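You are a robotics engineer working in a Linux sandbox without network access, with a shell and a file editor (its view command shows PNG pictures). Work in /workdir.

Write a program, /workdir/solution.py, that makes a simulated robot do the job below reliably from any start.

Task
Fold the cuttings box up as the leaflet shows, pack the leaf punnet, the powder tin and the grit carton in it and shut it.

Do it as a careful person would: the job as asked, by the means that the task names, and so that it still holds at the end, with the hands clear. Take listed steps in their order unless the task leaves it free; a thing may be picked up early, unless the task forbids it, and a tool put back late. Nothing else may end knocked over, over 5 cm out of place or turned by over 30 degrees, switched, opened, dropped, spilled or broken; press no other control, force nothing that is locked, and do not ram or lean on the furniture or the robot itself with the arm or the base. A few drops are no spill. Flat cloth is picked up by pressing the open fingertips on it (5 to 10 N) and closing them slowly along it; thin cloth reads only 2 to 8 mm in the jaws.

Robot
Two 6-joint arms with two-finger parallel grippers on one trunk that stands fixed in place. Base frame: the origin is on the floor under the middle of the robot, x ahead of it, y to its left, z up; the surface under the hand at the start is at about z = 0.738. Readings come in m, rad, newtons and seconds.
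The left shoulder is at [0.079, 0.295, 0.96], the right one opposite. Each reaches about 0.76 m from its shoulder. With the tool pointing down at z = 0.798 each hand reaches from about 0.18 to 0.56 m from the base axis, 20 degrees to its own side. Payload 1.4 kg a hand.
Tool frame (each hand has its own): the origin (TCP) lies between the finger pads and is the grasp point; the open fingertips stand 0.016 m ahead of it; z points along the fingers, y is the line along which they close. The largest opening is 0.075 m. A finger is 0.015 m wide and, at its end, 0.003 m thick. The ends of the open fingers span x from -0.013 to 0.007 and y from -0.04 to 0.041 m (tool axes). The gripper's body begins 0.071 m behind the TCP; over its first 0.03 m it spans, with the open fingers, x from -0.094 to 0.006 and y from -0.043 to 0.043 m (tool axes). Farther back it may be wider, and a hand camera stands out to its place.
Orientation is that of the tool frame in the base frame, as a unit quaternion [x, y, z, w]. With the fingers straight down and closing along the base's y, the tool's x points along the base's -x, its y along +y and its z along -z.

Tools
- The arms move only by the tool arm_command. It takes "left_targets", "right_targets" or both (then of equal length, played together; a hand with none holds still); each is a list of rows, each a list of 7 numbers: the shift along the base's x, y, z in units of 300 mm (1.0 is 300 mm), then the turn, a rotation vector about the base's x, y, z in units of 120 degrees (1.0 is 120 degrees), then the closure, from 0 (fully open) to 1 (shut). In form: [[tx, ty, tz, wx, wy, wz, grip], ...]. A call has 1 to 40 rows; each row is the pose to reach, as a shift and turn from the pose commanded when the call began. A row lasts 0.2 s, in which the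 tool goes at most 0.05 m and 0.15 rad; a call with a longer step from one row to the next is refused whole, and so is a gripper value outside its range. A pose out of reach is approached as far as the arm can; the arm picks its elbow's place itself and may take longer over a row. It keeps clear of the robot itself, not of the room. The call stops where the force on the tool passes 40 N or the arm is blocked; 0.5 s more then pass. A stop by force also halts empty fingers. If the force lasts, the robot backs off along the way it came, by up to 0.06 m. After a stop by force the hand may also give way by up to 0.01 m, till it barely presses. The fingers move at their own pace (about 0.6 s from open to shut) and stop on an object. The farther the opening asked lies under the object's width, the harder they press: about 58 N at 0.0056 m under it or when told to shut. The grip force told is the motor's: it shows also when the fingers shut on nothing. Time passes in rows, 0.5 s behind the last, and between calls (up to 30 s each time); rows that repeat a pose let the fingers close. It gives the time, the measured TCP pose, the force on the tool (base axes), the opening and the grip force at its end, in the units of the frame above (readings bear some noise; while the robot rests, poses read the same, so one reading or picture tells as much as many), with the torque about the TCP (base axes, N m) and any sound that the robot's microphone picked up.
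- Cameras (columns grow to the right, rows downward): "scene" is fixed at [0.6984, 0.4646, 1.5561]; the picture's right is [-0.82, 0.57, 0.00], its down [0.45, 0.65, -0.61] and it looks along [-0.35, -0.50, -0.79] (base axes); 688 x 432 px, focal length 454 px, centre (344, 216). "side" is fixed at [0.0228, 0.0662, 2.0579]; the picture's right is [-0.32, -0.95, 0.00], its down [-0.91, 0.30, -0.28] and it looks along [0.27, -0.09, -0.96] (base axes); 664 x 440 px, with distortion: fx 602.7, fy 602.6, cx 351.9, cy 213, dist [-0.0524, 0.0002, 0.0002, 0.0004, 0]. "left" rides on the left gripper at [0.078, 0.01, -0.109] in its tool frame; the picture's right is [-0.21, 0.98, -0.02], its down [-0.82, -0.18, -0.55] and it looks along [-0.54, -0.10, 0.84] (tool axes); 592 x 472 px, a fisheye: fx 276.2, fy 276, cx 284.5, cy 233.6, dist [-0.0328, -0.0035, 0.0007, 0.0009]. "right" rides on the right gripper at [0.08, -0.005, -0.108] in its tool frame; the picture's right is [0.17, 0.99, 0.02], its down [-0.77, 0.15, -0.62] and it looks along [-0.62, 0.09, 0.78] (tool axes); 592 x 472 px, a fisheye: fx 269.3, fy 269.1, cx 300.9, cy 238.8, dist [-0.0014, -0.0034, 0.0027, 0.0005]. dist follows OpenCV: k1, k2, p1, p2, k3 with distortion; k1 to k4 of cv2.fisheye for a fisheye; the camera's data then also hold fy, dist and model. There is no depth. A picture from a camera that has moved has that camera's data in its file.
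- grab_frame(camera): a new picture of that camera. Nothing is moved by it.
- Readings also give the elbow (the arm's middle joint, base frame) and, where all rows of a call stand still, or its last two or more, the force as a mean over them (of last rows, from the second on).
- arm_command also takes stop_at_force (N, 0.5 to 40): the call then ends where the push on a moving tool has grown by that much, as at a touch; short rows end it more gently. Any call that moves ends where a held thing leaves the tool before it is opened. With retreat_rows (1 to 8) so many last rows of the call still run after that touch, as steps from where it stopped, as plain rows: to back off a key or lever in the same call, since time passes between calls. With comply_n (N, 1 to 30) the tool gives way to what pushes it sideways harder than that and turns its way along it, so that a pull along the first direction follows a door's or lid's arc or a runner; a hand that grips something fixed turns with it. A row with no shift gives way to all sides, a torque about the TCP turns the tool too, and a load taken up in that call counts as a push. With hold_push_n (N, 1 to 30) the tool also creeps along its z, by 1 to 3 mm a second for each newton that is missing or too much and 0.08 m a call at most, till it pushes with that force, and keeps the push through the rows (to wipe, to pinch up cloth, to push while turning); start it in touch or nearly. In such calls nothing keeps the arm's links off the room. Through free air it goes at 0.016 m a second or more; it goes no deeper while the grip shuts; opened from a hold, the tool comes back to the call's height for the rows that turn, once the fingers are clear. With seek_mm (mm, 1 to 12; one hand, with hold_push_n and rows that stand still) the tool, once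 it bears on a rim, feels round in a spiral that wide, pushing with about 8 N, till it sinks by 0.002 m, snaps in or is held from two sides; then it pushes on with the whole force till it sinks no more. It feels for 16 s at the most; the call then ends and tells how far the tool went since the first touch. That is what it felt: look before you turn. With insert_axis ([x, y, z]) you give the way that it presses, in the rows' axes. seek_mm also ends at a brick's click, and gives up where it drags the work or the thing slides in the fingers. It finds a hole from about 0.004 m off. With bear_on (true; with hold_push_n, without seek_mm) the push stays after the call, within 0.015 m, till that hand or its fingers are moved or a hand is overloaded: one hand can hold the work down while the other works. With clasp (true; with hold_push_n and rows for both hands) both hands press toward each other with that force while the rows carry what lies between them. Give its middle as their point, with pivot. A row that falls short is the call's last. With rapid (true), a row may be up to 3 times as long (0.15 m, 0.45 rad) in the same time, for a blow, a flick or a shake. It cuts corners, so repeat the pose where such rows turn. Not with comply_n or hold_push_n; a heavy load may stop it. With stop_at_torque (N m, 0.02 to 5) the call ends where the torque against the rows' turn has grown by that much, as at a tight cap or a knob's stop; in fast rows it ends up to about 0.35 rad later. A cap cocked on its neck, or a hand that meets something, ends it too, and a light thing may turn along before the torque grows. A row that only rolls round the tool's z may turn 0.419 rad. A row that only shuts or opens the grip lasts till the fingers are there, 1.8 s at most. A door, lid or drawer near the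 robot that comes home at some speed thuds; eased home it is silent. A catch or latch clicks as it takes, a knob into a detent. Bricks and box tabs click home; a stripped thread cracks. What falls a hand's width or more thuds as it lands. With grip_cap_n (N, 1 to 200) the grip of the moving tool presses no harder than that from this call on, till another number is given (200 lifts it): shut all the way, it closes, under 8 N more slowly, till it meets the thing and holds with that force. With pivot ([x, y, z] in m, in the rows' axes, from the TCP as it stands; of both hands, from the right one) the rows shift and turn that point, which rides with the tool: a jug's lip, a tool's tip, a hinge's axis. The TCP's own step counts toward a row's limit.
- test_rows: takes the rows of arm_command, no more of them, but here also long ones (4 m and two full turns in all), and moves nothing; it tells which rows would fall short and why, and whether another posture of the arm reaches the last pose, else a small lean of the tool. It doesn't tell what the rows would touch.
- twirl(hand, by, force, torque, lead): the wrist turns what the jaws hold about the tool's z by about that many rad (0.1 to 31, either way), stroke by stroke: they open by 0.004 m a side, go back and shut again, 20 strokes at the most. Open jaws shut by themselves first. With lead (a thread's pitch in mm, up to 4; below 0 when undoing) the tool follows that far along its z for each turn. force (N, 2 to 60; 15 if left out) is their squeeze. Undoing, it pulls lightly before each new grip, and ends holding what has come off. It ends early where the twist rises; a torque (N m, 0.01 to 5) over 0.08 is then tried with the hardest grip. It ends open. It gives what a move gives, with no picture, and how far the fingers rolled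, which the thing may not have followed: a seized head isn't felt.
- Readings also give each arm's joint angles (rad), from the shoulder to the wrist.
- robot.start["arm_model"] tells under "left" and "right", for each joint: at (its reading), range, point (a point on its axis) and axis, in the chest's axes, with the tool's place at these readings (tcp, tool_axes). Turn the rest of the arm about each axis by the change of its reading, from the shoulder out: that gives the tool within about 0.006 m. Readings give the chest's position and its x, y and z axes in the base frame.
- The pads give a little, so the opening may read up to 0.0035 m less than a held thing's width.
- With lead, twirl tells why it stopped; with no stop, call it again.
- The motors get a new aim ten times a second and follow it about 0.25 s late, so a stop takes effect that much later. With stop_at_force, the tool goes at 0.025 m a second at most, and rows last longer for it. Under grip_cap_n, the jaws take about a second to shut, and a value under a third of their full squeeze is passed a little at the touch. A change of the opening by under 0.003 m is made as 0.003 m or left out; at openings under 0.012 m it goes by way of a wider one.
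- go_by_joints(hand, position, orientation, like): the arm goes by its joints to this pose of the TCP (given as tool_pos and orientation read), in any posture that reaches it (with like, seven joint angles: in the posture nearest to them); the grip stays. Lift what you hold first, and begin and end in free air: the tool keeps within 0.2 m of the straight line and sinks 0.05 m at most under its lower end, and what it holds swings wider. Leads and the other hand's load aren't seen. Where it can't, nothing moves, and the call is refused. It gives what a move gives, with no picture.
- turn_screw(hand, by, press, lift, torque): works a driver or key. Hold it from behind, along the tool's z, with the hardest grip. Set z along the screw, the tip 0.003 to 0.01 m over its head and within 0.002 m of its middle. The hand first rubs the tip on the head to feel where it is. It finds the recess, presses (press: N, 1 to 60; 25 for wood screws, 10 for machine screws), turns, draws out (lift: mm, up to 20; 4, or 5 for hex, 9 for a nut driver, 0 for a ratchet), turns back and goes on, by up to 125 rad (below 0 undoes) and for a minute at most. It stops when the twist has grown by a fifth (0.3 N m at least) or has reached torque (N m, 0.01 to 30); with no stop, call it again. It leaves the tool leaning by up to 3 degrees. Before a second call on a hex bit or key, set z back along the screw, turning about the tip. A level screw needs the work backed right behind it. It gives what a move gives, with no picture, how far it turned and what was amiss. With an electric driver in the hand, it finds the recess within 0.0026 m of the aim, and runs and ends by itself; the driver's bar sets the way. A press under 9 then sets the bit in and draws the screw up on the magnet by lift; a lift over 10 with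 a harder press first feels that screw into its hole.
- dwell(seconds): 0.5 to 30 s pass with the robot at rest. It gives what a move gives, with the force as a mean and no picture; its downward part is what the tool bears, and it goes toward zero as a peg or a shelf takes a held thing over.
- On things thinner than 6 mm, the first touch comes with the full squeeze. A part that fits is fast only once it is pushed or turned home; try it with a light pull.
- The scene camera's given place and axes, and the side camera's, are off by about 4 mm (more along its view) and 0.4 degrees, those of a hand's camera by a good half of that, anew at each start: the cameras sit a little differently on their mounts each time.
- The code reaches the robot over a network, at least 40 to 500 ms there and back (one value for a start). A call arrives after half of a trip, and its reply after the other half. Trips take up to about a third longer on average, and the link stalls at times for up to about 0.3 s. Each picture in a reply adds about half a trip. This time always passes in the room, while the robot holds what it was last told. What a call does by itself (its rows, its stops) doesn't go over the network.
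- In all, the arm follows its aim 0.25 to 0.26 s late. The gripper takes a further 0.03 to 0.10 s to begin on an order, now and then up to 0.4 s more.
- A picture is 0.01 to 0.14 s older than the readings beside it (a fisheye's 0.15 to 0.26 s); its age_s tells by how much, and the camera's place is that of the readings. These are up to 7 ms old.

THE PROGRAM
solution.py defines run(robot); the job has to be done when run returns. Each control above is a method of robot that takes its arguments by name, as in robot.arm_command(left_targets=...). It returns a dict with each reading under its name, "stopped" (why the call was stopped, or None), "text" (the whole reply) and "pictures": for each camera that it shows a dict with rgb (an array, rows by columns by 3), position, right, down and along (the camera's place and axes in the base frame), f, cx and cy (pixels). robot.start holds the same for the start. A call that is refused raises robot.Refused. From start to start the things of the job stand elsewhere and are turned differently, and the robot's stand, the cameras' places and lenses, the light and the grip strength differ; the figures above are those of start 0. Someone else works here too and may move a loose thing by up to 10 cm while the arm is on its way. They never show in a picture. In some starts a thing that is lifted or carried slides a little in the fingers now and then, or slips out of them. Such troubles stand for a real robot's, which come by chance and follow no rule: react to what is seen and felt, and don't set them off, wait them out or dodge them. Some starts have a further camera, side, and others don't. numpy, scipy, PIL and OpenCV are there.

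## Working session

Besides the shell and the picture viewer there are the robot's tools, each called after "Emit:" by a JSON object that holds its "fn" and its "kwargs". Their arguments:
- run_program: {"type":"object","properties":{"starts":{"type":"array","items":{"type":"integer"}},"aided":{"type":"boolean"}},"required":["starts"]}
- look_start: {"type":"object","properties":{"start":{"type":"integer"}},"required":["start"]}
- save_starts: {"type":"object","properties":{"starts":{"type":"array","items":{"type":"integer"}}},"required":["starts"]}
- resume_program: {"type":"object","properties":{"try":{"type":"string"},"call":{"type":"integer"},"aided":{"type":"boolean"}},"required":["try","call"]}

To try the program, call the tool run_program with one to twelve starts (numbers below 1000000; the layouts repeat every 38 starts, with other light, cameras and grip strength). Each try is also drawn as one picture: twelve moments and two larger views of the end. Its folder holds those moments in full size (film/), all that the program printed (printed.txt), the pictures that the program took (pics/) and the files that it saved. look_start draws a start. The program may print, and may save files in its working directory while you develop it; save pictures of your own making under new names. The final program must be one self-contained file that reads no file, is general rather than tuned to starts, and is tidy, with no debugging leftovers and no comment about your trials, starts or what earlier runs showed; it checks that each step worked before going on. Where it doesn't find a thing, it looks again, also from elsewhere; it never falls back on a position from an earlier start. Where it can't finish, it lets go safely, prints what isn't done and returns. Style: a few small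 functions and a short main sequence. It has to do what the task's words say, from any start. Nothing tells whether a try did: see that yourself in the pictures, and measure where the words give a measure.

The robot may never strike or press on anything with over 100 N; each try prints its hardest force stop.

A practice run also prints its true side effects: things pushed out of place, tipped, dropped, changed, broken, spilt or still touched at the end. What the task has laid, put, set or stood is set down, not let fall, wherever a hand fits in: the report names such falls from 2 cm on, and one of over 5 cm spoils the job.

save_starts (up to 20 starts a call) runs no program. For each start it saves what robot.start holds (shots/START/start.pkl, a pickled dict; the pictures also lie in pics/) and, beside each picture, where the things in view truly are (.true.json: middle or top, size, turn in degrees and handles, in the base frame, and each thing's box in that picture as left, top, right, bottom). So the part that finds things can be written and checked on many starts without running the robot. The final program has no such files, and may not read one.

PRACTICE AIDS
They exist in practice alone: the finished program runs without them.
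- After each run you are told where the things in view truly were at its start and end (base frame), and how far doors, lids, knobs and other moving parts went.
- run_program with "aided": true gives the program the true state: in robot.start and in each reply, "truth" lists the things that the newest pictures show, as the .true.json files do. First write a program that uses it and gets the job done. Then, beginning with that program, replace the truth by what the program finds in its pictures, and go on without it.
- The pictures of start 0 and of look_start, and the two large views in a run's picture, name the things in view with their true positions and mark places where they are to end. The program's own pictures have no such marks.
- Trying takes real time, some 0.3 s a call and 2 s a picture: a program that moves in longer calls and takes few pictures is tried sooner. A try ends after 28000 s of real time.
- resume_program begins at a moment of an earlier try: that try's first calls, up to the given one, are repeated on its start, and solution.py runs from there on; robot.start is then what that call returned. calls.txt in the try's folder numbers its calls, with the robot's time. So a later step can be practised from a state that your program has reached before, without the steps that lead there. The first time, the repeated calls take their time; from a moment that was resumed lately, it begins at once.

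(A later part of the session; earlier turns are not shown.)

```bash
cd /workdir; cat w/mo.py
```

```text
"""experiment harness, second version: joint space feed-forward; poses are tip frames in box coordinates (mm)"""
from lib import *
import os
from scipy.optimize import lsq_linear
from exp import calib,grav,TIP,KP,I
from cam import load,boxframe
np.set_printoptions(suppress=True,linewidth=200)
X,Y,Z=np.eye(3)
FRIC=np.array([3.5,8,8,5,4,4])/1000
LAG=np.array([0,0,0,.09,.09,.09])
def turn(axis,deg): return rot(np.asarray(axis,float)*np.radians(deg))
class Way:
    """p: place (mm, box frame) of the tool point `at` (mm from the closed tip); R orientation; push N; w opening mm"""
    def __init__(s,p,R,push=(0,0,0),w=None,at=(0,0,0),t=0):
        s.t=t;s.p=np.array(p,float);s.R=R;s.push=np.array(push,float);s.w=w;s.at=np.array(at,float)
class Arm(Kin):
    def __init__(s,start,h,x):
        super().__init__(start,h);s.h=h;s.x=x;s.drag=np.zeros(6);s.w=start[h+'_width']*1000
        O=pose(s.pt[0]);s.base=O@step(I,x[1])@inv(O)
        s.note(start);s.sync()
    def note(s,r):
        s.read=read(r,s.h);s.q=s.ik(s.read,np.array(r[s.h+'_joint angles'])[J])
        s.force=np.array(r.get(s.h+'_mean force',r[s.h+'_contact_force']));s.width=r[s.h+'_width']*1000
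    def trueq(s,q): return q+s.x[0]+s.x[3]*grav(s,q)
    def true(s,q=None): return s.base@s.fk(s.trueq(s.q if q is None else q))@pose(TIP)
    def sync(s): s.cmd=s.read;s.goal=s.true();s.qg=s.q;s.push=np.zeros(3)
    def solve(s,T,q):
        off=s.trueq(q)-q;return s.reach(inv(s.base)@T@pose(-TIP),q,off,np.array([.03,.03,.35,.03,.03,.03]))
    def reach(s,G,q,off,m):
        lo,hi=s.range[:,0]+m,s.range[:,1]-m;W=np.repeat([1,.03],3);q=np.clip(q,lo,hi)
        for _ in range(30):
            T,Jm=s.jac(q+off);d=lsq_linear(W[:,None]*Jm,W*gap(T,G),(np.maximum(lo-q,-.3)-1e-9,np.minimum(hi-q,.3)+1e-9),'bvls').x;q=q+d
            if abs(d).max()<1e-4: break
        return q
    def within(s,q,m):
        if ((q>s.range[:,0]+m)&(q<s.range[:,1]-m)).all(): return q
        return s.reach(s.fk(q),q,0,m)
class Exp:
    def __init__(s,robot,start=None):
        if start is None: start=int(os.getcwd().split('start')[-1].split('_')[0])
        s.robot=robot;s.r=robot.start;d,T=load(start);s.B=pose(*boxframe(T));s.B[2,3]-=0.0015
        s.arm={h:Arm({**d,**robot.start},h,calib(start,h)) for h in HANDS};s.ang={};s.f=open('log.txt','w');s.n=0;s.log=[];s.fr=[];s.T={}
        s.s=1 if s.B[0,0]<0 else -1;s.F,s.K=HANDS[::s.s];s.M=np.diag([s.s,1,1.]);s.N=np.diag([1.,s.s,1])
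    def mark(s,name):
        pickle.dump((s.arm,s.B,s.ang,s.T,s.n),open(name+'.state','wb'));s.say('MARK',name,s.n)
    def load(s,path): s.arm,s.B,s.ang,s.T,s.n=pickle.load(open('/workdir/runs/'+path+'.state','rb'))
    def wait(s,t): s.truth(s.robot.dwell(seconds=t));s.n+=1
    def say(s,*a):
        print(*a,file=s.f,flush=True);os.makedirs('st',exist_ok=True);pickle.dump((s.arm,s.B,s.ang,s.T,s.n),open(f'st/{s.n}.state','wb'))
    def now(s,h,at=(0,0,0)): return apply(inv(s.B)@s.arm[h].true(),s.N@np.array(at)/1000)@s.M*1000
    def go(s,h,*ways,**k): return s.both({h:ways},**k)
    def both(s,paths,speed=120,spin=35,hold=0,tag='',**k):
        rows={h:[] for h in paths}
        for ways in zip(*paths.values()):
            legs=[]
            for h,w in zip(paths,ways):
                w=Way(s.M@w.p,s.M@w.R@s.N,s.M@w.push,w.w,s.N@w.at,w.t)
                a=s.arm[h];A=a.goal@pose(w.at/1000);legs.append((a,w,A,gap(A,s.B@pose(w.p/1000,w.R)),a.push,s.B[:3,:3]@w.push))
            n=1+int(max(max(np.linalg.norm(d[:3])*5000/speed,np.degrees(np.linalg.norm(d[3:]))*5/spin,np.linalg.norm(f1-f0)/4,w.t*5,0 if w.w in(None,a.w) else 2+abs(w.w-a.w)/9) for a,w,A,d,f0,f1 in legs)-1e-6)
            for a,w,A,d,f0,f1 in legs:
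                if w.w is not None:a.w=w.w
                for t in np.arange(1,n+1)/n:
                    a.goal=step(A,d*t)@pose(-w.at/1000);a.push=f0+t*(f1-f0)
                    q=a.solve(a.goal,a.qg);dq=q-a.qg;a.qg=q
                    a.drag=np.clip(a.drag+dq/0.002,-1,1)
                    if t==1 and np.linalg.norm(gap(a.true(q),a.goal)[3:])>.02: s.say('  LEAN',a.h,q.round(2),np.degrees(gap(a.true(q),a.goal)[3:]).round(1))
                    rows[a.h].append([q+a.jac(q)[1].T@np.r_[a.push,np.cross(a.goal[:3,:3]@(TIP+w.at/1000),a.push)]/KP+FRIC*a.drag,dq,a.w])
        for h in rows:
            R=rows[h];R+=[[R[-1][0],np.zeros(6),R[-1][2]]]*hold
            rows[h]=[(s.arm[h].fk(s.arm[h].within(q+(LAG*(dq+R[i+1][1])/0.4 if i+1<len(R) and i%40<39 else 0),.012)),w) for i,(q,dq,w) in enumerate(R)]
        for i in range(0,len(rows[h]),40):
            a={h+'_targets':[[*(gap(s.arm[h].cmd,T)/np.repeat([0.3,np.radians(120)],3)),float(np.clip(1-w/75,0,1))] for T,w in rows[h][i:i+40]] for h in rows}
            s.r=s.robot.arm_command(**a,rapid=any((np.linalg.norm(np.diff(np.r_[np.zeros((1,7)),v],axis=0)[:,:6].reshape(-1,2,3),axis=2)>[.048/.3,0.145/2.095]).any() for v in a.values()),**k);s.n+=1
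            for h in rows: s.arm[h].cmd=rows[h][i:i+40][-1][0]
            for a in s.arm.values(): a.note(s.r)
            extra=[l for l in s.r['text'].split('\n') if not l.startswith(('left_','right_','chest','clock','left joints','right joints','stops so far'))]
            if extra: s.say('   call',s.n,extra)
            if 'out of reach' in s.r['text']: raise RuntimeError(extra)
            if s.r['stopped']:
                for a in s.arm.values(): a.sync()
                break
        s.truth(s.r)
        for h in paths:
            a=s.arm[h];w=paths[h][-1]
            s.fr.append((h,a.q-a.qg,a.drag,a.push))
            s.say(s.n,tag,h[0],'want',w.p.round().astype(int),'off',(s.now(h,w.at)-w.p).round().astype(int),'F',(a.force@s.B[:3,:3]@s.M).round().astype(int),'w',round(a.width,1),s.angs())
    def truth(s,r):
        if r.get('truth'): s.T.update(things(r['truth']));s.ang.update(true_angles(r['truth']))
    def angs(s):
        old=getattr(s,'told',{});t={k:v for k,v in s.ang.items() if abs(v-old.get(k,0))>0.9};s.told={**old,**t}
        return ' '.join(f'{k}={v:.0f}' for k,v in t.items())
    def see(s,*cams,update=False):
        fresh={}
        for c in cams:
            r=s.robot.grab_frame(camera=c);s.n+=1;s.truth(r);fresh.update(things(r['truth']))
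            s.log.append(dict(n=s.n,cam=c,pic=r['pictures'][c],truth=r.get('truth'),r={k:v for k,v in s.r.items() if k!='pictures'}))
        t=s.T.get('cuttings box')
        if t:
            c=np.array(t['centre']);yaw=t['yaw']
            s.say(s.n,'   box',(apply(inv(s.B),c)*1000).round(0),yaw,t.get('tilt'),s.angs())
            if update:
                PP=panel_poses(s.ang);A=[(0,0,0)];W=[c]
                for n,t in fresh.items():
                    k=TN.get(n[13:])
                    if k in('front','back','lid','flap','top','inner','sideR','sideL'): A.append(apply(PP[k],np.r_[PANELS[k][1],0]/1000));W.append(t['pivot'])
                A=np.array(A)[:,:2]@[1,1j];W=np.array(W)[:,:2]@[1,1j]
                a=np.angle(((W-W.mean())*np.conj(A-A.mean())).sum()+.003*np.exp(1j*np.radians(yaw)));o=W.mean()-A.mean()*np.exp(1j*a)
                s.B=pose([o.real,o.imag,s.B[2,3]],rot([0,0,a]))
    def save(s): pickle.dump(dict(start=dict(s.robot.start),log=s.log,fr=s.fr),open('log.pkl','wb'))
```

```bash
cd /workdir; cat w/job.py
```

```text
from mo import *
def hold(b,h,x,y,R,force=24,lean=(0,0,0),z=75):
    b.go(h,Way((x,y,z),R,w=0),Way((x,y,15),R));b.go(h,Way((x,y,3),R),Way((x,y,3),R,-2*Z,t=.4),Way((x,y,3),R,-force*Z+lean),speed=30,tag='hold')
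def rise(b,h,z=80):
    a=b.arm[h];T=inv(b.B)@a.goal;p=b.M@T[:3,3]*1000;R=b.M@T[:3,:3]@b.N
    b.go(h,Way(p,R),Way((*p[:2],max(z,p[2])),R))
def park(b,h):
    rise(b,h)
    b.go(h,Way((0,-210,130),aim(0,0,150)) if h==b.F else Way((0,310,130),aim(0,0,210)),speed=200)
def nip(b,h,H,u,L,R0,f=15,P=26,d=5,k=.2,A=.2,steps=((14,0,4),(24,2,2))):
    a=np.cross(u,Z);sg=np.sign(R0[:,1]@u);p=H-d*u+1.5*Z;w=L+d+5
    W=lambda z,g,w,push=0,t=0,cmd=None,k=0:Way(p+z*Z+turn(a,g)@u*w*k,turn(a,g)@R0,-push*Z-A*max(push-4,0)*u,w if cmd is None else cmd,(0,-sg*w*(.5-k),0),t)
    b.go(h,W(70,-3,w),W(12,-3,w))
    b.go(h,W(0,-3,w),W(0,-3,w,2,.4,k=k),W(0,-3,w,P,k=k),W(0,-3,w-5,P,1,0,k=k),speed=30,tag='shut',grip_cap_n=f)
    w=L+d
    for g,t,T in steps: b.go(h,W(0,g,w,P,t,0),W(0,g,w,P,T,0),spin=20,tag='nip%d'%g)
    b.go(h,W(0,15,w,P,0,0),W(0,15,w,3,.4,w+8),W(0,15,w+8),W(30,15,w+8),W(70,0,w+8),tag='free')
def swing(b,h,H,u,L,R0,w=48,t=10,top=172,T=0,M=160,g0=15,hard=1.4):
    a=np.cross(u,Z);sg=np.sign(R0[:,1]@u);e=L*u-1.5*Z;n=turn(a,-t)@-u
    W=lambda p,push=(0,0,0),s=0,w=w:Way(p,turn(a,-t)@R0,push,w,(6*np.sign(-R0[2,0].round(2)),w/2*sg,0),s)
    up=lambda g,f=0,out=0,z=0:W(H+turn(a,g)@e-11*turn(a,-t)@Z+out*u+z*Z,f*M/L*turn(a,-20)@n)
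    def on(g,f,s=0): Q=turn(a,g);return W(H+Q@(e-11*u),Q@Z*f*M/(L-11),s)
    b.go(h,up(g0,0,12,70),up(g0,0,12,10))
    b.go(h,up(g0,0,10),up(g0,0,-3),speed=30,tag='edge')
    b.go(h,up(g0+3,.6),up(35,1.2),speed=30,tag='up35')
    b.go(h,up(55,1.05),up(90-t,1.05),speed=40,tag='up80')
    b.go(h,*[on(g,1.1) for g in range(100,top-10,20)],on(top,hard,.4),on(top,hard,T),speed=40,tag='over')
    b.go(h,on(top*.85,.5),on(top*.68,.1),on(top*.53,0),W(H+turn(a,top*.5)@e+15*Z+8*u),speed=50,tag='free')
def ear(b,h,sx,sy,top=143,T=6):
    H=np.array([81.5*sx,66*sy,0]);R=aim(0,0,180-90*sx*sy)
    def on(g,w,z=30,out=0,t=0,lag=0): Q=turn(Z,g*sx*sy);return Way(H+Q@(out*sx,46*sy,z),turn(Z,(g+lag)*sx*sy)@R,w=w,t=t)
    b.go(h,on(0,54,70,6,lag=10+10*sx),on(0,54,30,6,lag=10+10*sx))
    b.go(h,on(8+8*sx,0,out=2,lag=2+2*sx),tag='pinch',grip_cap_n=20)
    for g in(45,90): b.go(h,on(g-22,0),on(g,0),tag='ear%d'%g)
    b.go(h,on(108,0),on(125,0),on(top,0),on(top,0,t=T),tag='ear')
    b.go(h,on(120,0),on(95,0),on(86,0),on(86,16),on(86,16,70),tag='free')
def drag(b,x,y,yaw=0):
    F,K=b.F,b.K;G=inv(b.B)@pose((x,y*b.s,b.B[2,3]),turn(Z,yaw+90+90*b.s))
    d=b.M@G[:3,3]*1000;a=np.degrees(rotvec(G)[2])*b.s
    P={F:np.array([0,-50,3.]),K:np.array([0,190,3.])};R={F:aim(110,20,160),K:aim(-110,20,200)}
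    p=lambda h,t:turn(Z,a*t)@P[h]+d*t
    def W(t,z=0,f=0,m=0): return {h:Way(p(h,t)+z*Z,R[h],f*(m*unit(p(h,t+.01)-p(h,t))-Z),0) for h in P}
    def go(*w,**k): b.both({h:[v[h] for v in w] for h in P},**k)
    go(W(0,60),W(0,12));go(W(0),W(0,0,1),W(0,0,2),W(0,0,5),*[W(t,0,5,.5) for t in np.linspace(0,1,6)],speed=35,tag='drag');go(W(1),W(1,40))
    park(b,F);park(b,K);b.see(F,K,'scene',update=True)
def sides(b):
    F,K=b.F,b.K
    for sx in(1,-1):
        nip(b,F,np.array([81.5*sx,-20,1.5]),sx*X,51,aim(0,0,90));b.see(F,update=True)
    b.mark('nipped')
    b.go(F,Way((-120,-50,90),aim(90,30,90)))
    hold(b,K,0,45,aim(-90,38,270))
    for sx in(-1,1):
        swing(b,F,np.array([81.5*sx,-40,1.5]),sx*X,51,aim(90,30,90),t=5 if sx<0 else 15,top=146,T=8,hard=2.6);rise(b,F,80);b.see(F,update=True)
def ears(b):
    F,K=b.F,b.K
    rise(b,K,20);hold(b,K,0,145,aim(-90,35,270),20,z=20)
    for sx in(-1,1): ear(b,F,sx,-1)
    park(b,K);b.see('scene',F,K,update=True)
    hold(b,F,0,-95,aim(90,30,180))
    for sx in(-1,1): ear(b,K,sx,1)
    park(b,F);park(b,K);b.see('scene',F,K,update=True)
def FW(y,z,t,w,push=(0,0),s=0,cmd=None): return Way((0,y,z),aim(90,t,180),(0,*push),w if cmd is None else cmd,(0,w/2,0),s)
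def front0(b):
    F,K=b.F,b.K
    nip(b,F,np.array([0,-127,1.5]),-Y,48.6,aim(0,0,180),steps=((16,0,2),(26,2,3),(34,2,2)));b.see(F,update=True)
    hold(b,K,0,40,aim(-90,42,270));b.see('scene',F,K);b.mark('fnip')
def front1(b):
    F,K=b.F,b.K;W=FW
    b.go(F,W(-190,40,20,42),W(-190,12,20,42),grip_cap_n=200)
    b.go(F,W(-186,3.5,20,42),W(-173,3.5,20,42),speed=30,tag='edge')
    b.go(F,W(-172,5,20,42,(1.5,.5)),W(-168,19,20,42,(1.3,.5)),speed=30,tag='under')
    def arc(y,z,r,g,t,s=0,M=140): c,n=np.cos(np.radians(g)),np.sin(np.radians(g));return W(y-r*c,z+r*n,t,42,(M/r*n,M/r*c),s)
    b.go(F,arc(-69,1.5,98,25,20),arc(-69,1.5,94,40,25),speed=40,tag='lift')
    b.go(F,arc(-69,1.5,84,55,35),arc(-69,1.5,76,72,40),speed=40,tag='lift')
    b.go(F,arc(-69,1.5,72,86,40),arc(-69,1.5,71,97,40),speed=40,tag='lift')
    for g in(125,145,165,185): b.go(F,arc(-69,53,22,g,40-(g-125)*.4,1,170),speed=30,tag='bend%d'%g)
    b.see('scene',F,K);b.mark('fbend')
    for g in(205,225,245): b.go(F,arc(-64,53,22,g,10,1,170),speed=30,tag='bend%d'%g)
    b.see('scene',F,K)
    b.go(F,arc(-66,53,30,220,10,M=50),arc(-66,53,40,190,20,M=0),arc(-66,53,50,160,30,M=0),W(-50,115,30,42),tag='back');b.see('scene',F,K);b.mark('flift')
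def front2(b):
    F,K=b.F,b.K;W=FW
    b.go(F,W(-125,32,60,58,(.3,0)),W(-100,36,60,58,(1,-.5)),speed=40,tag='fork')
    b.go(F,W(-79,33,58,58,(2,-1)),speed=30,tag='fork')
    b.go(F,W(-78,33,45,54,(2,-2)),W(-77,33,30,48,(2,-2.6)),speed=30,tag='over')
    b.go(F,W(-76,33,18,44,(1.6,-3.5)),speed=30,tag='over');b.see('scene',F,K)
    b.go(F,W(-74,33,5,38,(1.5,-4)),speed=30,tag='over')
    b.go(F,W(-72,25,0,28,(1.5,-4)),speed=30,tag='down')
    b.go(F,W(-70.5,16,0,18,(1.5,-3)),speed=30,tag='down');b.see('scene',F,K)
    b.go(F,W(-70.5,16,0,10,(1,-2),3,0),speed=30,tag='lock',grip_cap_n=25);b.see('scene',F,K)
    b.go(F,W(-80,16,0,28,s=2),W(-80,80,0,28),tag='free')
    park(b,F);park(b,K);b.see('scene',F,K,update=True)
def fork(g,r,t,push=(0,0),s=0,cmd=None,wall=-70.5):
    """inner tip at radius r, direction g from the wall's top; outer finger on the front wall"""
    c,n=np.cos(np.radians(t)),np.sin(np.radians(t));y,z=-66-r*np.cos(np.radians(g)),54+r*np.sin(np.radians(g))
    w=(y-wall)/c if t>0 else (y-wall)*c+(z-53)*n
    return Way((0,y,z),aim(90,t,180),(0,*push),w if cmd is None else cmd,(0,-w/2,0),s)
def wings(b):
    F,K=b.F,b.K
    for sx in(1,-1): nip(b,K,np.array([77*sx,200,1.5]),sx*X,43,aim(0,0,270))
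    nip(b,K,np.array([0,248,1.5]),Y,43,aim(0,0,180));b.see('scene',K,update=True)
    b.go(K,Way((0,300,100),aim(-90,30,270)))
    hold(b,F,0,145,aim(90,20,180),z=100)
    for sx in(-1,1):
        swing(b,K,np.array([77*sx,205,1.5]),sx*X,43,aim(-90,30,270),t=5 if sx<0 else 15,top=168,T=2,M=120,hard=1.6);rise(b,K,80);b.see(K,update=True)
    b.go(K,Way((0,310,100),aim(-90,15,180)))
    swing(b,K,np.array([0,248,1.5]),Y,43,aim(0,0,180),t=15,top=102,T=2,M=130,hard=1)
    park(b,F);park(b,K);b.see('scene',F,K,update=True)
def item(b,name):
    t=b.T[name];p=b.M@apply(inv(b.B),t['centre'])*1000;d=b.M@b.B[:3,:3].T@turn(Z,t['yaw'])@X
    return p,np.degrees(np.arctan2(d[1],d[0])),np.array(t['size'])*1000
def carry(b,h,name,x,y,roll):
    p,a,s=item(b,name);mid=150 if h==b.F else 210
    R=aim(0,0,mid if 'tin' in name else (a-mid+90)%180-90+mid);p[2]=0;w=min(75,s[1]+24)
    b.go(h,Way(p+100*Z,R,w=w),Way(p+7*Z,R),speed=150)
    b.go(h,Way(p+7*Z,R,w=0,t=2.5),tag='grip',grip_cap_n=8)
    Q=aim(0,0,roll)
    b.go(h,Way(p+78*Z,R),Way((x,y,78),Q),Way((x,y,25),Q),speed=150,tag='over')
    b.go(h,Way((x,y,10),Q,t=1),speed=30,tag='set')
    b.go(h,Way((x,y,10),Q,w=s[1]+6,t=1.2),Way((x,y,90),Q),tag='left');b.see(h);b.say(name,item(b,name))
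def pack(b):
    hand=lambda n:b.K if item(b,n)[0][1]>45 else b.F
    sy=1 if hand('powder tin')==b.K else -1
    for n,x,y in(('leaf punnet',-35,2),('grit carton',32,2-23*sy),('powder tin',32,2+29*sy)):
        h=hand(n);carry(b,h,n,x,y,180 if 'grit' in n else 270 if h==b.K else 90);park(b,h)
def chain(back,lid,flap=None,r=0):
    d=lambda g:np.array([0,np.cos(np.radians(g)),np.sin(np.radians(g))])
    p=np.array([0,69,1.5])+51*d(back);g=back+lid
    if flap is not None: p=p+128*d(g);g+=flap
    return p+r*d(g)-1.5*d(g+90),d(g+90)
def reflap(b,top=135):
    F,K=b.F,b.K;hold(b,F,0,145,aim(90,20,180),z=100)
    def on(g,f=1,s=0): p,n=chain(0,0,g,32);return Way(p,aim(-90,15,180),n*f*4,48,(0,-24,0),s)
    b.go(K,Way((0,310,80),aim(-90,15,180),w=48,at=(0,-24,0)),Way((0,285,22),aim(-90,15,180),at=(0,-24,0)))
    b.go(K,on(60,0),on(80),on(100),on(120),on(top,1.1),on(top,1.1,2),speed=40,tag='flap')
    b.go(K,on(110,.5),on(85,.1),on(68,0),Way((0,280,80),aim(-90,15,180),at=(0,-24,0)),speed=50,tag='free');park(b,F)
def C(y,z,f=0,w=0): return Way((0,y,z),aim(90,60,180),(0,f,-.3*f),w,(0,w/2,0))
def KF(lid,t,w,push=None,s=0,r=42):
    p,n=chain(90,lid,None,r);return Way(p-1.5*n,aim(-90,t,180),n*140/r if push is None else (0,*push),w,(0,w/2,0),s)
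def lid1(b):
    F,K=b.F,b.K
    P=lambda z,w,f=0,t=0:Way((-38,-66,z),aim(0,12,180),(0,0,-f),w,t=t)
    b.go(F,P(80,30),P(32,30));b.go(F,P(32,0,0,1.6),P(32,0,8),tag='clamp',grip_cap_n=20)
    def on(g,w=0,z=0,f=0,t=0): d=turn(X,g);return Way((75,69,1.5+z)+d@(0,130,26),aim(-90,12-g*.2,270),d@(0,.5,1.2)*f,w,t=t)
    b.go(K,on(0,26,50),on(0,26));b.go(K,on(0,t=1.6),tag='pinch',grip_cap_n=12)
    b.go(K,on(15,f=1),on(35,f=1),speed=60,tag='raise')
    b.go(K,on(52,f=1),on(64,f=1),on(64,f=1,t=6),speed=60,tag='raise');b.see('scene',F,K)
    b.go(K,on(50,f=.7),on(37),on(37,20,t=1),on(37,20,40),speed=60,tag='ease')
    def arc(r,g,t,f=1): d=turn(X,g);return Way((0,69,1.5)+d@(0,r,0),aim(-90,t,180),d@(0,-.7,160/r)*f,56,(0,28,0))
    b.go(K,Way((90,300,160),aim(-90,30,220)),Way((0,290,80),aim(-90,65,180),w=56,at=(0,28,0)),grip_cap_n=200)
    b.go(F,P(32,0),P(32,24),P(70,24),C(-95,65),C(-85,40),tag='round');b.mark('round')
def lid15(b):
    F,K=b.F,b.K
    def arc(r,g,t,f=1): d=turn(X,g);return Way((0,69,1.5)+d@(0,r,0),aim(-90,t,180),d@(0,-.7,160/r)*f,56,(0,28,0))
    b.both({F:[C(-80,40),C(-72,40,1)],K:[arc(150,24,65,0),arc(95,38,65,.3)]},speed=50,tag='under',grip_cap_n=200)
    b.both({F:[C(-72,40,2),C(-72,40,2)],K:[arc(84,55,63),arc(82,75,60)]},speed=40,tag='raise')
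    b.both({F:[C(-72,40,3)],K:[KF(28,60,56)]},speed=40,tag='raise')
    b.both({F:[C(-72,40,2),C(-72,40,1)],K:[KF(44,58,56),KF(57,52,56)]},speed=30,tag='lid')
def lid2(b):
    F,K=b.F,b.K
    def B(H,V=1,t=62,w=56): return Way((0,71.5,37),aim(-90,t,180),(0,-H,-V),w,(0,-w/2,0))
    def cup(lid,a,H=0,V=0,t=16,s=0,out=0,w=40):
        p,n=chain(90,lid,None,128-a);return Way(p-(1+out)*n,aim(90,t,180),(0,H,-V),w,(0,-w/2,0),s)
    b.go(K,B(1.5,3.5,46),speed=30,tag='fork')
    b.go(F,C(-125,52),C(-115,155,0,40),cup(36,16),tag='ready');b.see('scene',F,K);b.mark('ready')
    b.both({F:[cup(48,18),cup(57,22,1,1.5)],K:[B(1.5,3,46),B(2,2,48)]},speed=30,tag='cup')
    b.both({F:[cup(61,35,3,3.5)],K:[B(3.2)]},speed=20,tag='tuck')
    b.both({F:[cup(67,35,3,4.5)],K:[B(3.2)]},speed=20,tag='in')
    b.both({F:[cup(75,35,3,5,12)],K:[B(3.2)]},speed=20,tag='in');b.see('scene',F,K)
    b.both({F:[cup(81,34,1,5,-4)],K:[B(2.5)]},speed=20,tag='take')
    b.both({F:[cup(90,30,0,8,-12),cup(90,30,0,8,-12,5)],K:[B(3,0)]*2},speed=20,tag='press');b.see('scene',F,K)
    b.go(K,B(0,0,62,62),Way((0,120,110),aim(-90,50,180),w=62),tag='free');park(b,K)
    b.go(F,cup(90,30,t=-12,w=46),cup(90,30,t=-12,out=40,w=46),speed=30,tag='free')
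    park(b,F);b.see('scene',F,K,update=True);b.wait(10);b.see('scene')
```

```bash
cd /workdir; cat w/lib.py; echo ------; cat w/exp.py; echo -----; cat w/cam.py; cat lg
```

```text
import numpy as np, cv2, pickle
from scipy.spatial.transform import Rotation as Rot
from cam import project
HANDS=('left','right')
def unit(v):
    v=np.asarray(v,float); return v/np.linalg.norm(v,axis=-1,keepdims=True)
def pose(p=(0,0,0),R=None):
    T=np.eye(4); T[:3,3]=p
    if R is not None: T[:3,:3]=R
    return T
def rot(v): return cv2.Rodrigues(np.asarray(v,float))[0]
def rotvec(R): return Rot.from_matrix(R[:3,:3]).as_rotvec()
def hinge(p,a,ang):
    R=rot(np.asarray(a,float)*ang); return pose(p-R@p,R)
def apply(T,P): return np.asarray(P)@T[:3,:3].T+T[:3,3]
inv=np.linalg.inv
def gap(A,B): return np.r_[B[:3,3]-A[:3,3],rotvec(B[:3,:3]@A[:3,:3].T)]
def step(A,d): return pose(A[:3,3]+d[:3],rot(d[3:])@A[:3,:3])
J=[0,1,3,4,5,6]
class Kin:
    def __init__(s,start,h):
        m=start['arm_model'][h]
        s.at=np.array(m['at'])[J]; s.range=np.array(m['range'])[J]
        o=np.array(start['chest position'])
        s.pt=np.array(m['point'])[J]+o; s.ax=unit(np.array(m['axis'])[J])
        s.home=pose(np.array(m['tcp'])+o,Rot.from_matrix(np.array(m['tool_axes']).T).as_matrix())
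    def chain(s,q):
        T=np.eye(4);L=[]
        for p,a,d in zip(s.pt,s.ax,q-s.at):
            T=T@hinge(p,a,d);L.append(T)
        return np.array(L)
    def fk(s,q): return s.chain(q)[-1]@s.home
    def jac(s,q):
        L=s.chain(q);T=L[-1]@s.home
        a=np.einsum('nij,nj->ni',L[:,:3,:3],s.ax);p=np.einsum('nij,nj->ni',L[:,:3,:3],s.pt)+L[:,:3,3]
        return T,np.r_[np.cross(a,T[:3,3]-p).T,a.T]
    def ik(s,G,q):
        q=np.array(q,float)
        for _ in range(40):
            T,Jm=s.jac(q);e=gap(T,G)
            if np.abs(e).max()<1e-5:break
            d=np.linalg.solve(Jm.T@Jm+1e-5*np.eye(6),Jm.T@e);q+=d/max(1,np.abs(d).max()/0.4)
        return q
def mirror(p): return [(-x,y) for x,y in p[::-1]]
def sym(p): return p+mirror(p)
PANELS={'base':(None,(0,0),(1,0),sym([(81.5,-69),(81.5,69)])),
 'front':('base',(0,-69),(-1,0),sym([(83,-120.2),(83,-69)])),
 'top':('front',(0,-120.2),(-1,0),sym([(79,-127),(79,-120.2)])),
 'inner':('top',(0,-127),(-1,0),sym([(28,-175),(30,-178),(60,-178),(62,-175),(75.5,-175),(79,-127)])),
 'back':('base',(0,69),(1,0),sym([(81.5,69),(81.5,120)])),
 'lid':('back',(0,120),(1,0),sym([(77,120),(77,248)])),
 'flap':('lid',(0,248),(1,0),sym([(72,248),(60.5,291)]))}
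for s,n in((1,'R'),(-1,'L')):
    f=(lambda p:p) if s>0 else mirror
    PANELS['side'+n]=('base',(s*81.5,0),(0,-s),f([(81.5,-66),(132.6,-66),(132.6,65.6),(81.5,65.6)]))
    PANELS['fear'+n]=('side'+n,(0,-66),(-1,0),f([(84.5,-126),(121,-126),(130.5,-108),(130.5,-66),(84.5,-66)]))
    PANELS['bear'+n]=('side'+n,(0,65.6),(1,0),f([(84.5,65.6),(130.5,65.6),(130.5,106),(121,124),(84.5,124)]))
    PANELS['wing'+n]=('lid',(s*77,0),(0,-s),f([(77,125),(94,133),(104,145),(120,173),(120,225),(77,241)]))
def panel_poses(ang):
    T={}
    for n,(par,p,a,_) in PANELS.items():
        T[n]=np.eye(4) if par is None else T[par]@hinge(np.array([*p,0])/1000,[*a,0],np.radians(ang.get(n,0)))
    return T
TN={'front wall':'front','wall top':'top','inner wall':'inner','back wall':'back','lid':'lid','lid flap':'flap'}
for a,b in(('right','R'),('left','L')):
    TN.update({a+' side':'side'+b,a+' front ear':'fear'+b,a+' back ear':'bear'+b,a+' lid wing':'wing'+b})
def things(tr): return {t['name']:t for t in (tr['things'] if isinstance(tr,dict) else tr)}
def true_angles(tr): return {TN[n[13:]]:t['now'] for n,t in things(tr).items() if n[13:] in TN}
OUT=np.array(sym([(28,-175),(30,-178),(60,-178),(62,-175),(75.5,-175),(79,-127),(84.5,-126),(121,-126),(130.5,-108),(130.5,-66),(132.6,-66),(132.6,66),(130.5,66),(130.5,106),(121,124),(84.5,124),(77,125),(94,133),(104,145),(120,173),(120,225),(77,241),(77,248),(72,248),(60.5,291)]))/1000
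def campose(c): return pose(c['position'],Rot.from_matrix(np.stack([c['right'],c['down'],c['along']],1)).as_matrix())
def withpose(c,T): return {**c,'position':T[:3,3],'right':T[:3,0],'down':T[:3,1],'along':T[:3,2]}
def sample(im,uv):
    sh=uv.shape[:-1];uv=uv.reshape(len(uv),-1,2).astype(np.float32)
    return cv2.remap(im,uv[...,0],uv[...,1],cv2.INTER_LINEAR).reshape(sh+im.shape[2:])
def outline_pts():
    P=[];N=[];E=[]
    for k,(a,b) in enumerate(zip(OUT,np.roll(OUT,-1,0))):
        L=np.linalg.norm(b-a);n=int(L/0.004)
        if L<0.01:continue
        for t in np.linspace(0.003/L,1-0.003/L,n):
            P.append([*(a+t*(b-a)),0]);N.append([(b-a)[1]/L,-(b-a)[0]/L,0]);E.append(k)
    return np.array(P),np.array(N),np.array(E)
def fit_flat(c,C,reach=(40,30,20,12,6,4,4),dbg=None):
    """C: camera pose in box frame"""
    im=cv2.GaussianBlur(c['rgb'].astype(np.float32),(0,0),0.8)
    lg=np.log(im+8);rg=lg[...,0]-lg[...,1];gb=lg[...,1]-lg[...,2]
    P0,N,E=outline_pts()
    uv=project(withpose(c,C),P0*0.6);ins=sample(np.dstack([rg,gb]),uv[:,None])[:,0]
    card=np.median(ins[ins.sum(1)>=np.percentile(ins.sum(1),70)],0)
    uv=project(withpose(c,C),P0+N*0.03);o=sample(np.dstack([rg,gb]),uv[:,None])[:,0]
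    green=np.median(o[o[:,0]<=np.percentile(o[:,0],30)],0)
    isc=(np.hypot(rg-card[0],gb-card[1])<0.13).astype(np.float32);isg=(np.hypot(rg-green[0],gb-green[1])<0.17).astype(np.float32)
    for r in reach:
        cc=withpose(c,C)
        P=P0+[0,0,0.0015]
        uv=project(cc,P);t=project(cc,P+np.cross([0,0,1],N)*1e-3)-uv;n=unit(np.stack([t[:,1],-t[:,0]],1))
        n*=np.sign(((project(cc,P+N*1e-3)-uv)*n).sum(1))[:,None]
        s=np.arange(-r-8,r+8.01,0.5);G=uv[:,None]+s[None,:,None]*n[:,None]
        a=sample(isc,G);b=sample(isg,G);red=sample(im[...,0],G)
        g=(red[:,14:-18]-red[:,18:-14])*(a[:,8:-24]>.5)*(a[:,4:-28]>.5)*(b[:,28:-4]>.5)
        k=g.argmax(1);ok=g.max(1)>8;d=s[16:-16][k]
        if ok.sum()<20: return C,0,9
        for it in range(3):
            u0=project(withpose(c,C),P)
            res=d-((u0-uv)*n).sum(1)
            Jm=np.stack([((project(withpose(c,step(C,e*1e-5)),P)-u0)*n).sum(1)/1e-5 for e in np.eye(6)],1)
            w=ok/(1+(res/(r/5))**2)
            C=step(C,np.linalg.solve(Jm.T@(w[:,None]*Jm)+np.diag([1,1,1,.01,.01,.01])*(r/4)**4*1e4,Jm.T@(w*res)))
    if dbg is not None:
        dbg.update(uv=u0,n=n,res=res,ok=ok,E=E,mm=res/((project(cc,P+N*1e-3)-uv)*n).sum(1),P=P,N=N)
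    good=ok&(abs(res)<1.5)
    return C,good.sum(),res[good].std()
def aim(az,tilt,roll):
    """fingers lean by tilt towards heading az; roll = heading of the tool's -x (the gripper's back)"""
    a,t,r=np.radians([az,tilt,roll])
    return rot(np.array([np.sin(a),-np.cos(a),0])*t)@rot([0,0,r])@np.diag([-1.,1,-1])
def read(r,h): return pose(r[h+'_tool_pos'],Rot.from_quat(r[h+'_orientation']).as_matrix())
class Bot:
    def __init__(s,robot):
        s.robot=robot;s.r=robot.start
        s.cmd={h:read(s.r,h) for h in HANDS};s.grip={h:float(np.clip(1-s.r[h+'_width']/0.075,0,1)) for h in HANDS}
        s.log=[];s.f=open('log.txt','w');s.n=0
    def say(s,*a): print(*a,file=s.f,flush=True)
    def q(s,h): return np.array(s.r[h+'_joint angles'])[J]
    def play(s,paths,speed=0.15,grip={},hold=0,**k):
        """paths: hand -> list of poses (equal length)"""
        rows={h:[] for h in paths};last=dict(s.cmd);s.grip.update(grip)
        for i in range(len(next(iter(paths.values())))):
            d={h:gap(last[h],paths[h][i]) for h in paths}
            n=int(max(max(np.linalg.norm(v[:3])/(0.2*speed),np.linalg.norm(v[3:])/0.14) for v in d.values()))+1
            for h in paths:
                rows[h]+=[step(last[h],d[h]*j/n) for j in range(1,n+1)];last[h]=paths[h][i]
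        for h in rows: rows[h]+=[rows[h][-1]]*hold
        for i in range(0,len(rows[h]),40):
            a={h+'_targets':[[*(gap(s.cmd[h],T)/np.repeat([0.3,np.radians(120)],3)),s.grip[h]] for T in rows[h][i:i+40]] for h in rows}
            s.r=s.robot.arm_command(**a,**k);s.n+=1
            for h in rows: s.cmd[h]=rows[h][i:i+40][-1]
            extra=[l for l in s.r['text'].split('\n') if not l.startswith(('left_','right_','chest','clock','left joints','right joints','stops so far'))]
            if extra: s.say('   call',s.n,extra)
            if s.r['stopped']:
                for h in rows: s.cmd[h]=read(s.r,h)
                break
        return s.r
    def pic(s,c):
        r=s.robot.grab_frame(camera=c);s.n+=1;s.truth=r.get('truth')
        s.log.append(dict(n=s.n,cam=c,pic=r['pictures'][c],truth=s.truth,r={k:v for k,v in s.r.items() if k!='pictures'},cmd=dict(s.cmd)))
        return r['pictures'][c]
    def save(s): pickle.dump(dict(start=dict(s.robot.start),log=s.log),open('log.pkl','wb'))
------
from lib import *
from cam import load,boxframe
from scipy.optimize import least_squares
import os
np.set_printoptions(suppress=True,linewidth=200)
I=np.eye(4)
def grav(K,q):
    Lk=K.chain(q);a=np.einsum('nij,nj->ni',Lk[:,:3,:3],K.ax);p=np.einsum('nij,nj->ni',Lk[:,:3,:3],K.pt)+Lk[:,:3,3]
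    T=Lk[-1]@K.home
    com=[(1,(p[1]+p[2])/2,1.3),(2,(p[2]+p[3])/2,0.9),(3,(p[3]+p[4])/2,.45),(4,p[5],.35),(5,apply(T,[-.044,0,-.09]),.6)]
    return np.array([sum(m*np.cross(c-p[j],[0,0,-9.81])@a[j] for k,c,m in com if k>=j) for j in range(6)])
def true_fk(K,x,q,g=None):
    O=pose(K.pt[0]);g=grav(K,q) if g is None else g
    return O@step(I,x[1])@inv(O)@K.fk(q+x[0]+x[3]*g)
def calib(s,h):
    f=f'/workdir/w/cal_{s}_{h}.npy'
    if os.path.exists(f): return np.load(f)
    L=pickle.load(open('/workdir/w/cal1.pkl','rb'))[s,h];K=Kin(load(s)[0],h)
    Q=[K.ik(l[1],l[0]) for l in L];G=[grav(K,q) for q in Q]
    def res(x):
        x=x.reshape(4,6)
        r=np.array([gap(true_fk(K,x,q,g)@step(I,x[2]),l[2]) for q,g,l in zip(Q,G,L)])
        return np.r_[(r*[1e3,1e3,1e3,200,200,200]).ravel(),x[0]/0.05,x[1]/[.01,.01,.01,.02,.02,.02],x[2]/[.003,.003,.003,.005,.005,.005],x[3]/.01]
    x=least_squares(res,np.zeros(24),x_scale=.01,loss='soft_l1').x.reshape(4,6);np.save(f,x);return x
TIP=np.array([-0.0005,0,0.0158]);KP=np.array([80,80,80,10,10,10.])
class Exp(Bot):
    def __init__(s,robot,start):
        super().__init__(robot);d,T=load(start);s.B=pose(*boxframe(T));s.B[2,3]-=0.0015
        s.K={h:Kin(d,h) for h in HANDS};s.x={h:calib(start,h) for h in HANDS};s.ang={}
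    def P(s,p,az=0,tilt=0,roll=0,tip=TIP):
        R=aim(az,tilt,roll);return s.B@pose(np.array(p)/1000-R@tip,R)
    def tocmd(s,h,T,push=None):
        K=s.K[h];C=T;q=s.q(h)
        for _ in range(3):
            q=K.ik(C,q);C=step(C,gap(true_fk(K,s.x[h],q),T))
        if (q<K.range[:,0]).any() or (q>K.range[:,1]).any(): s.say('  LIMIT',h,q.round(2))
        if push is not None: C=K.fk(q+K.jac(q)[1][:3].T@(s.B[:3,:3]@np.array(push,float))/KP)
        return C
    def now(s,h): K=s.K[h];return inv(s.B)@true_fk(K,s.x[h],K.ik(read(s.r,h),s.q(h)))
    def go(s,h,*T,grip=None,tag='',push=None,**k):
        s.play({h:[s.tocmd(h,t,push) for t in T]},grip={} if grip is None else {h:grip},**k)
        s.say(s.n,tag,h[0],'want',(apply(inv(s.B)@T[-1],TIP)*1000).round(1),'is',(apply(s.now(h),TIP)*1000).round(1),'F',(np.array(s.r.get(h+'_mean force',s.r[h+'_contact_force']))@s.B[:3,:3]).round(1),'w',s.r[h+'_width'])
    def see(s,*cams,update=False):
        for c in cams:
            s.pic(c);s.ang.update(true_angles(s.truth));t=things(s.truth).get('cuttings box')
        if t:
            c=np.array(t['centre']);yaw=t['yaw']
            s.say(s.n,'   box',(apply(inv(s.B),c)*1000).round(0),yaw,t.get('tilt'),{k:v for k,v in s.ang.items() if abs(v)>0.5})
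            if update: s.B=pose([*c[:2],s.B[2,3]],rot([0,0,np.radians(yaw)]))
if __name__=='__main__':
    for s in(0,8,23):
        for h in HANDS: calib(s,h)
-----
import numpy as np, cv2, pickle, json, glob
def project(c,P):
    P=np.asarray(P,float)-np.asarray(c['position'])
    x,y,z=P@np.asarray(c['right']),P@np.asarray(c['down']),P@np.asarray(c['along'])
    m=c.get('model'); k=c.get('dist')
    if m=='fisheye':
        r=np.hypot(x,y)+1e-12; t=np.arctan2(r,z)
        td=t*(1+k[0]*t**2+k[1]*t**4+k[2]*t**6+k[3]*t**8)
        a,b=x/r*td,y/r*td
    else:
        a,b=x/z,y/z
        if k is not None:
            r2=a*a+b*b; g=1+k[0]*r2+k[1]*r2**2+k[4]*r2**3
            a,b=a*g+2*k[2]*a*b+k[3]*(r2+2*a*a), b*g+k[2]*(r2+2*b*b)+2*k[3]*a*b
    return np.stack([c['cx']+c['f']*a,c['cy']+c.get('fy',c['f'])*b],-1)
def load(s):
    d=pickle.load(open(f'/workdir/shots/{s}/start.pkl','rb'))
    T={}
    for f in glob.glob(f'/workdir/shots/{s}/pics/*.true.json'):
        for t in json.load(open(f))['things']: T[t['name']]=t
    return d,T
def boxframe(T):
    b=T['cuttings box']; c=np.array(T['cuttings box']['centre'])
    yaw=np.radians(b['yaw'])
    if 'cuttings box lid flap' in T and 'cuttings box inner wall' in T:
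        v=np.array(T['cuttings box lid flap']['handles'][0])+T['cuttings box lid flap']['pivot']-np.array(T['cuttings box inner wall']['handles'][0])-T['cuttings box inner wall']['pivot']
        yaw=np.arctan2(v[1],v[0])-np.pi/2
    R=np.array([[np.cos(yaw),-np.sin(yaw),0],[np.sin(yaw),np.cos(yaw),0],[0,0,1]])
    return c,R
#!/bin/bash
n=${1:-$(ls runs | tail -1 | cut -c1-3)}
for f in runs/${n}_*/log.txt; do echo "== $f"; grep -vE "^[0-9]+  [lr] want" $f | sed -E 's/ +/ /g' | cut -c1-${2:-220}; done
```

```bash
cd /workdir; for r in 037 042 046 047 050 051 054 056; do echo "#### $r"; cat runs/${r}_start8*/solution.py; done; cat w/dry.py
```

```text
#### 037
import sys;sys.path.insert(0,'/workdir/w')
from job import *
def run(robot):
    b=Exp(robot);F,K=b.F,b.K
    drag(b,.38,.045);b.mark('drag')
    sides(b);b.mark('sides')
    ears(b);b.mark('ears')
    b.save()
#### 042
import sys;sys.path.insert(0,'/workdir/w')
from job import *
def run(robot):
    b=Exp(robot);F,K=b.F,b.K;b.load('039_start8/fnip')
    front1(b);b.mark('front')
    b.save()
#### 046
import sys;sys.path.insert(0,'/workdir/w')
from job import *
def run(robot):
    b=Exp(robot);F,K=b.F,b.K;b.load('042_start8/flift');W=FW
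    b.go(F,FW(-160,110,30,42),FW(-160,28,60,50))
    b.go(F,W(-125,32,60,50,(.3,0)),W(-100,36,60,50,(1,-.5)),speed=40,tag='fork')
    b.go(F,W(-79,33,58,50,(2,-1)),speed=30,tag='fork')
    b.go(F,fork(150,28,42,(1.5,-2),wall=-78),fork(175,28,30,(1,-3.5),wall=-77),speed=30,tag='over')
    b.go(F,fork(200,31,12,(1,-5),wall=-75),speed=30,tag='over')
    b.go(F,fork(220,38,-3,(1,-5),wall=-73),speed=30,tag='over')
    b.go(F,fork(238,45,-15,(0,-4),wall=-72),speed=30,tag='down');b.see('scene',F,K)
    b.go(F,fork(250,42,-15,(0,0),2,0),speed=30,tag='lock',grip_cap_n=15)
    b.go(F,fork(262,39,-12,(0,0),2,0),speed=30,tag='lock',grip_cap_n=30)
    b.go(F,fork(262,37,0,(0,0),2,0),speed=30,tag='lock',grip_cap_n=30);b.see('scene',F,K)
    b.go(F,fork(262,37,0,(0,0),2,0),speed=30,tag='more',grip_cap_n=200)
    b.go(F,fork(262,37,0,(0,-10),2,0),speed=30,tag='less',grip_cap_n=8)
    b.go(F,W(-76,18,0,20,s=2),W(-80,80,0,28),tag='free')
    park(b,F);park(b,K);b.see('scene',F,K,update=True);b.mark('front')
    b.save()
#### 047
import sys;sys.path.insert(0,'/workdir/w')
from job import *
def run(robot):
    b=Exp(robot);F,K=b.F,b.K;b.load('046_start8/front')
    wings(b);b.mark('wings')
    b.save()
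#### 050
import sys;sys.path.insert(0,'/workdir/w')
from job import *
def run(robot):
    b=Exp(robot);F,K=b.F,b.K;b.load('047_start8/wings')
    pack(b);b.see('scene',F,K,update=True);b.mark('packed')
    lid1(b);lid2(b)
    b.save()
#### 051
import sys;sys.path.insert(0,'/workdir/w')
from job import *
def run(robot):
    b=Exp(robot);F,K=b.F,b.K;b.load('050_start8/packed')
    reflap(b);b.mark('flap')
    lid1(b);lid2(b)
    b.save()
#### 054
import sys;sys.path.insert(0,'/workdir/w')
from job import *
def run(robot):
    b=Exp(robot);F,K=b.F,b.K;b.load('051_start8/flap')
    lid1(b);lid15(b);lid2(b)
    b.save()
#### 056
import sys;sys.path.insert(0,'/workdir/w')
from job import *
def run(robot):
    b=Exp(robot);F,K=b.F,b.K;b.load('054_start8/st/247')
    lid2(b)
    b.save()
"""dry run: steps through the scripted goals, reports clearances and joint margins"""
from mo import *
from scipy.spatial import cKDTree
from functools import lru_cache
def box_pts(x,y,z,d=8):
    g=[np.linspace(a,b,2+int((b-a)/d)) for a,b in(x,y,z)];P=np.stack(np.meshgrid(*g,indexing='ij'),-1);m=np.ones(P.shape[:3],bool);m[1:-1,1:-1,1:-1]=0
    return P[m]
@lru_cache(None)
def hand_pts(w):
    P=[]
    for s in(-1,1):
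        for h in np.arange(0,88,5.):
            x0=max(-7-h*.84,-85);t=min(2.3+h*.27,22)
            for x in np.linspace(x0,6,2+int((6-x0)/7)):
                for y in(w/2,w/2+t): P.append((x,s*y,-h))
    f=np.array(P);b=box_pts((-94,6),(-43,43),(-117,-87))
    a=np.linspace(0,2*np.pi,24,endpoint=False)
    m=np.array([(-44+34*np.cos(t),34*np.sin(t),z) for t in a for z in np.arange(-117,-215,-8)])
    c=box_pts((66,96),(-20,20),(-142,-112));r=np.array([(x,0,-135) for x in range(-10,70,6)])
    return np.r_[f,b,m,c,r]/1000
def card_pts(ang):
    T=panel_poses(ang);P=[];N=[]
    for n,(_,_,_,poly) in PANELS.items():
        poly=np.array(poly,np.float32);lo,hi=poly.min(0),poly.max(0)
        g=[(x,y,0) for x in np.linspace(lo[0],hi[0],2+int((hi[0]-lo[0])/3)) for y in np.linspace(lo[1],hi[1],2+int((hi[1]-lo[1])/3)) if cv2.pointPolygonTest(poly,(float(x),float(y)),True)>-.1]
        P.append(apply(T[n],np.array(g)/1000)+[0,0,.0015]);N+=[n]*len(g)
    return np.concatenate(P),np.array(N)
class Dry(Exp):
    def __init__(s,start=23,at=(.378,.045),yaw=0):
        class R: pass
        r=R();r.start=load(start)[0];super().__init__(r,start)
        s.B=pose((at[0],at[1]*s.s,s.B[2,3]),turn(Z,yaw+90+90*s.s));s.shape()
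        s.quiet=True
        s.go(s.F,Way((0,-210,130),aim(0,0,150)));s.go(s.K,Way((0,310,130),aim(0,0,210)));s.quiet=False
    def shape(s,**ang): s.ang.update(ang);P,s.names=card_pts(s.ang);s.tree=cKDTree(apply(s.B,P@s.M))
    def say(s,*a): print(*a)
    def see(s,*a,**k): pass
    def mark(s,*a): pass
    def wait(s,t): pass
    def cloud(s,h):
        a=s.arm[h];L=a.chain(a.qg);p=np.einsum('nij,nj->ni',L[:,:3,:3],a.pt)+L[:,:3,3]
        u=L[4,:3,:3]@a.ax[4];u=u*np.sign(u@(p[4]-p[5]))
        return apply(a.goal,hand_pts(round(a.w))),np.r_[np.linspace(p[2],p[3],20),np.linspace(p[3],p[4],5),np.linspace(p[4],p[4]+.035*u,4)]
    def both(s,paths,tag='',**k):
        out={h:dict(lim=(9,0),ik=0,z=9,x=9,card=(9,'')) for h in paths};dmin=9
        for ways in zip(*paths.values()):
            legs=[]
            for h,w in zip(paths,ways):
                w=Way(s.M@w.p,s.M@w.R@s.N,s.M@w.push,w.w,s.N@w.at,w.t);a=s.arm[h];A=a.goal@pose(w.at/1000);legs.append((a,w,A,gap(A,s.B@pose(w.p/1000,w.R))))
            n=1+int(max(max(np.linalg.norm(d[:3])/.012,np.linalg.norm(d[3:])/.12) for *_,d in legs))
            for t in np.arange(1,n+1)/n:
                for a,w,A,d in legs:
                    if w.w is not None:a.w=w.w
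                    a.width=a.w or 2*abs(w.at[1])
                    a.goal=step(A,d*t)@pose(-w.at/1000);a.qg=a.ik(a.goal@pose(-TIP),a.qg);o=out[a.h]
                    q=a.qg+a.jac(a.qg)[1][:3].T@(s.B[:3,:3]@w.push*t)/KP
                    m=np.minimum(q-a.range[:,0],a.range[:,1]-q);o['lim']=min(o['lim'],(m.min(),m.argmin()+1));o['ik']=max(o['ik'],np.abs(gap(a.fk(a.qg),a.goal@pose(-TIP))).max())
                    P,_=s.cloud(a.h);o['z']=min(o['z'],P[40:,2].min()-s.B[2,3]);lowp=P[P[:,2]<.90];o['x']=min(o['x'],lowp[:,0].min() if len(lowp) else 9)
                    far=np.linalg.norm(hand_pts(round(a.w))*1000-w.at,axis=1)>22
                    dd,i=s.tree.query(P[far]);j=dd.argmin()
                    if dd[j]<o['card'][0]: o['card']=(dd[j],s.names[i[j]]+str((hand_pts(round(a.w))[far][j]*1000).round().astype(int)))
                (A,a),(B,b)=s.cloud('left'),s.cloud('right');tA=cKDTree(A);tB=cKDTree(B)
                dmin=min(dmin,tA.query(B,distance_upper_bound=.06)[0].min(),tA.query(b)[0].min()-.038,tB.query(a)[0].min()-.038,np.linalg.norm(a[:,None]-b,axis=2).min()-.076)
        if not s.quiet:
            for h,o in out.items():
                print(f"{tag:7s}{'F' if h==s.F else 'K'} arms {dmin*1000:4.0f}  j{o['lim'][1]} {np.degrees(o['lim'][0]):4.0f}  xmin {o['x']:.3f} card {o['card'][0]*1000:3.0f} {o['card'][1]}"+('  IK!' if o['ik']>1e-3 else ''))
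        return dmin,out
```

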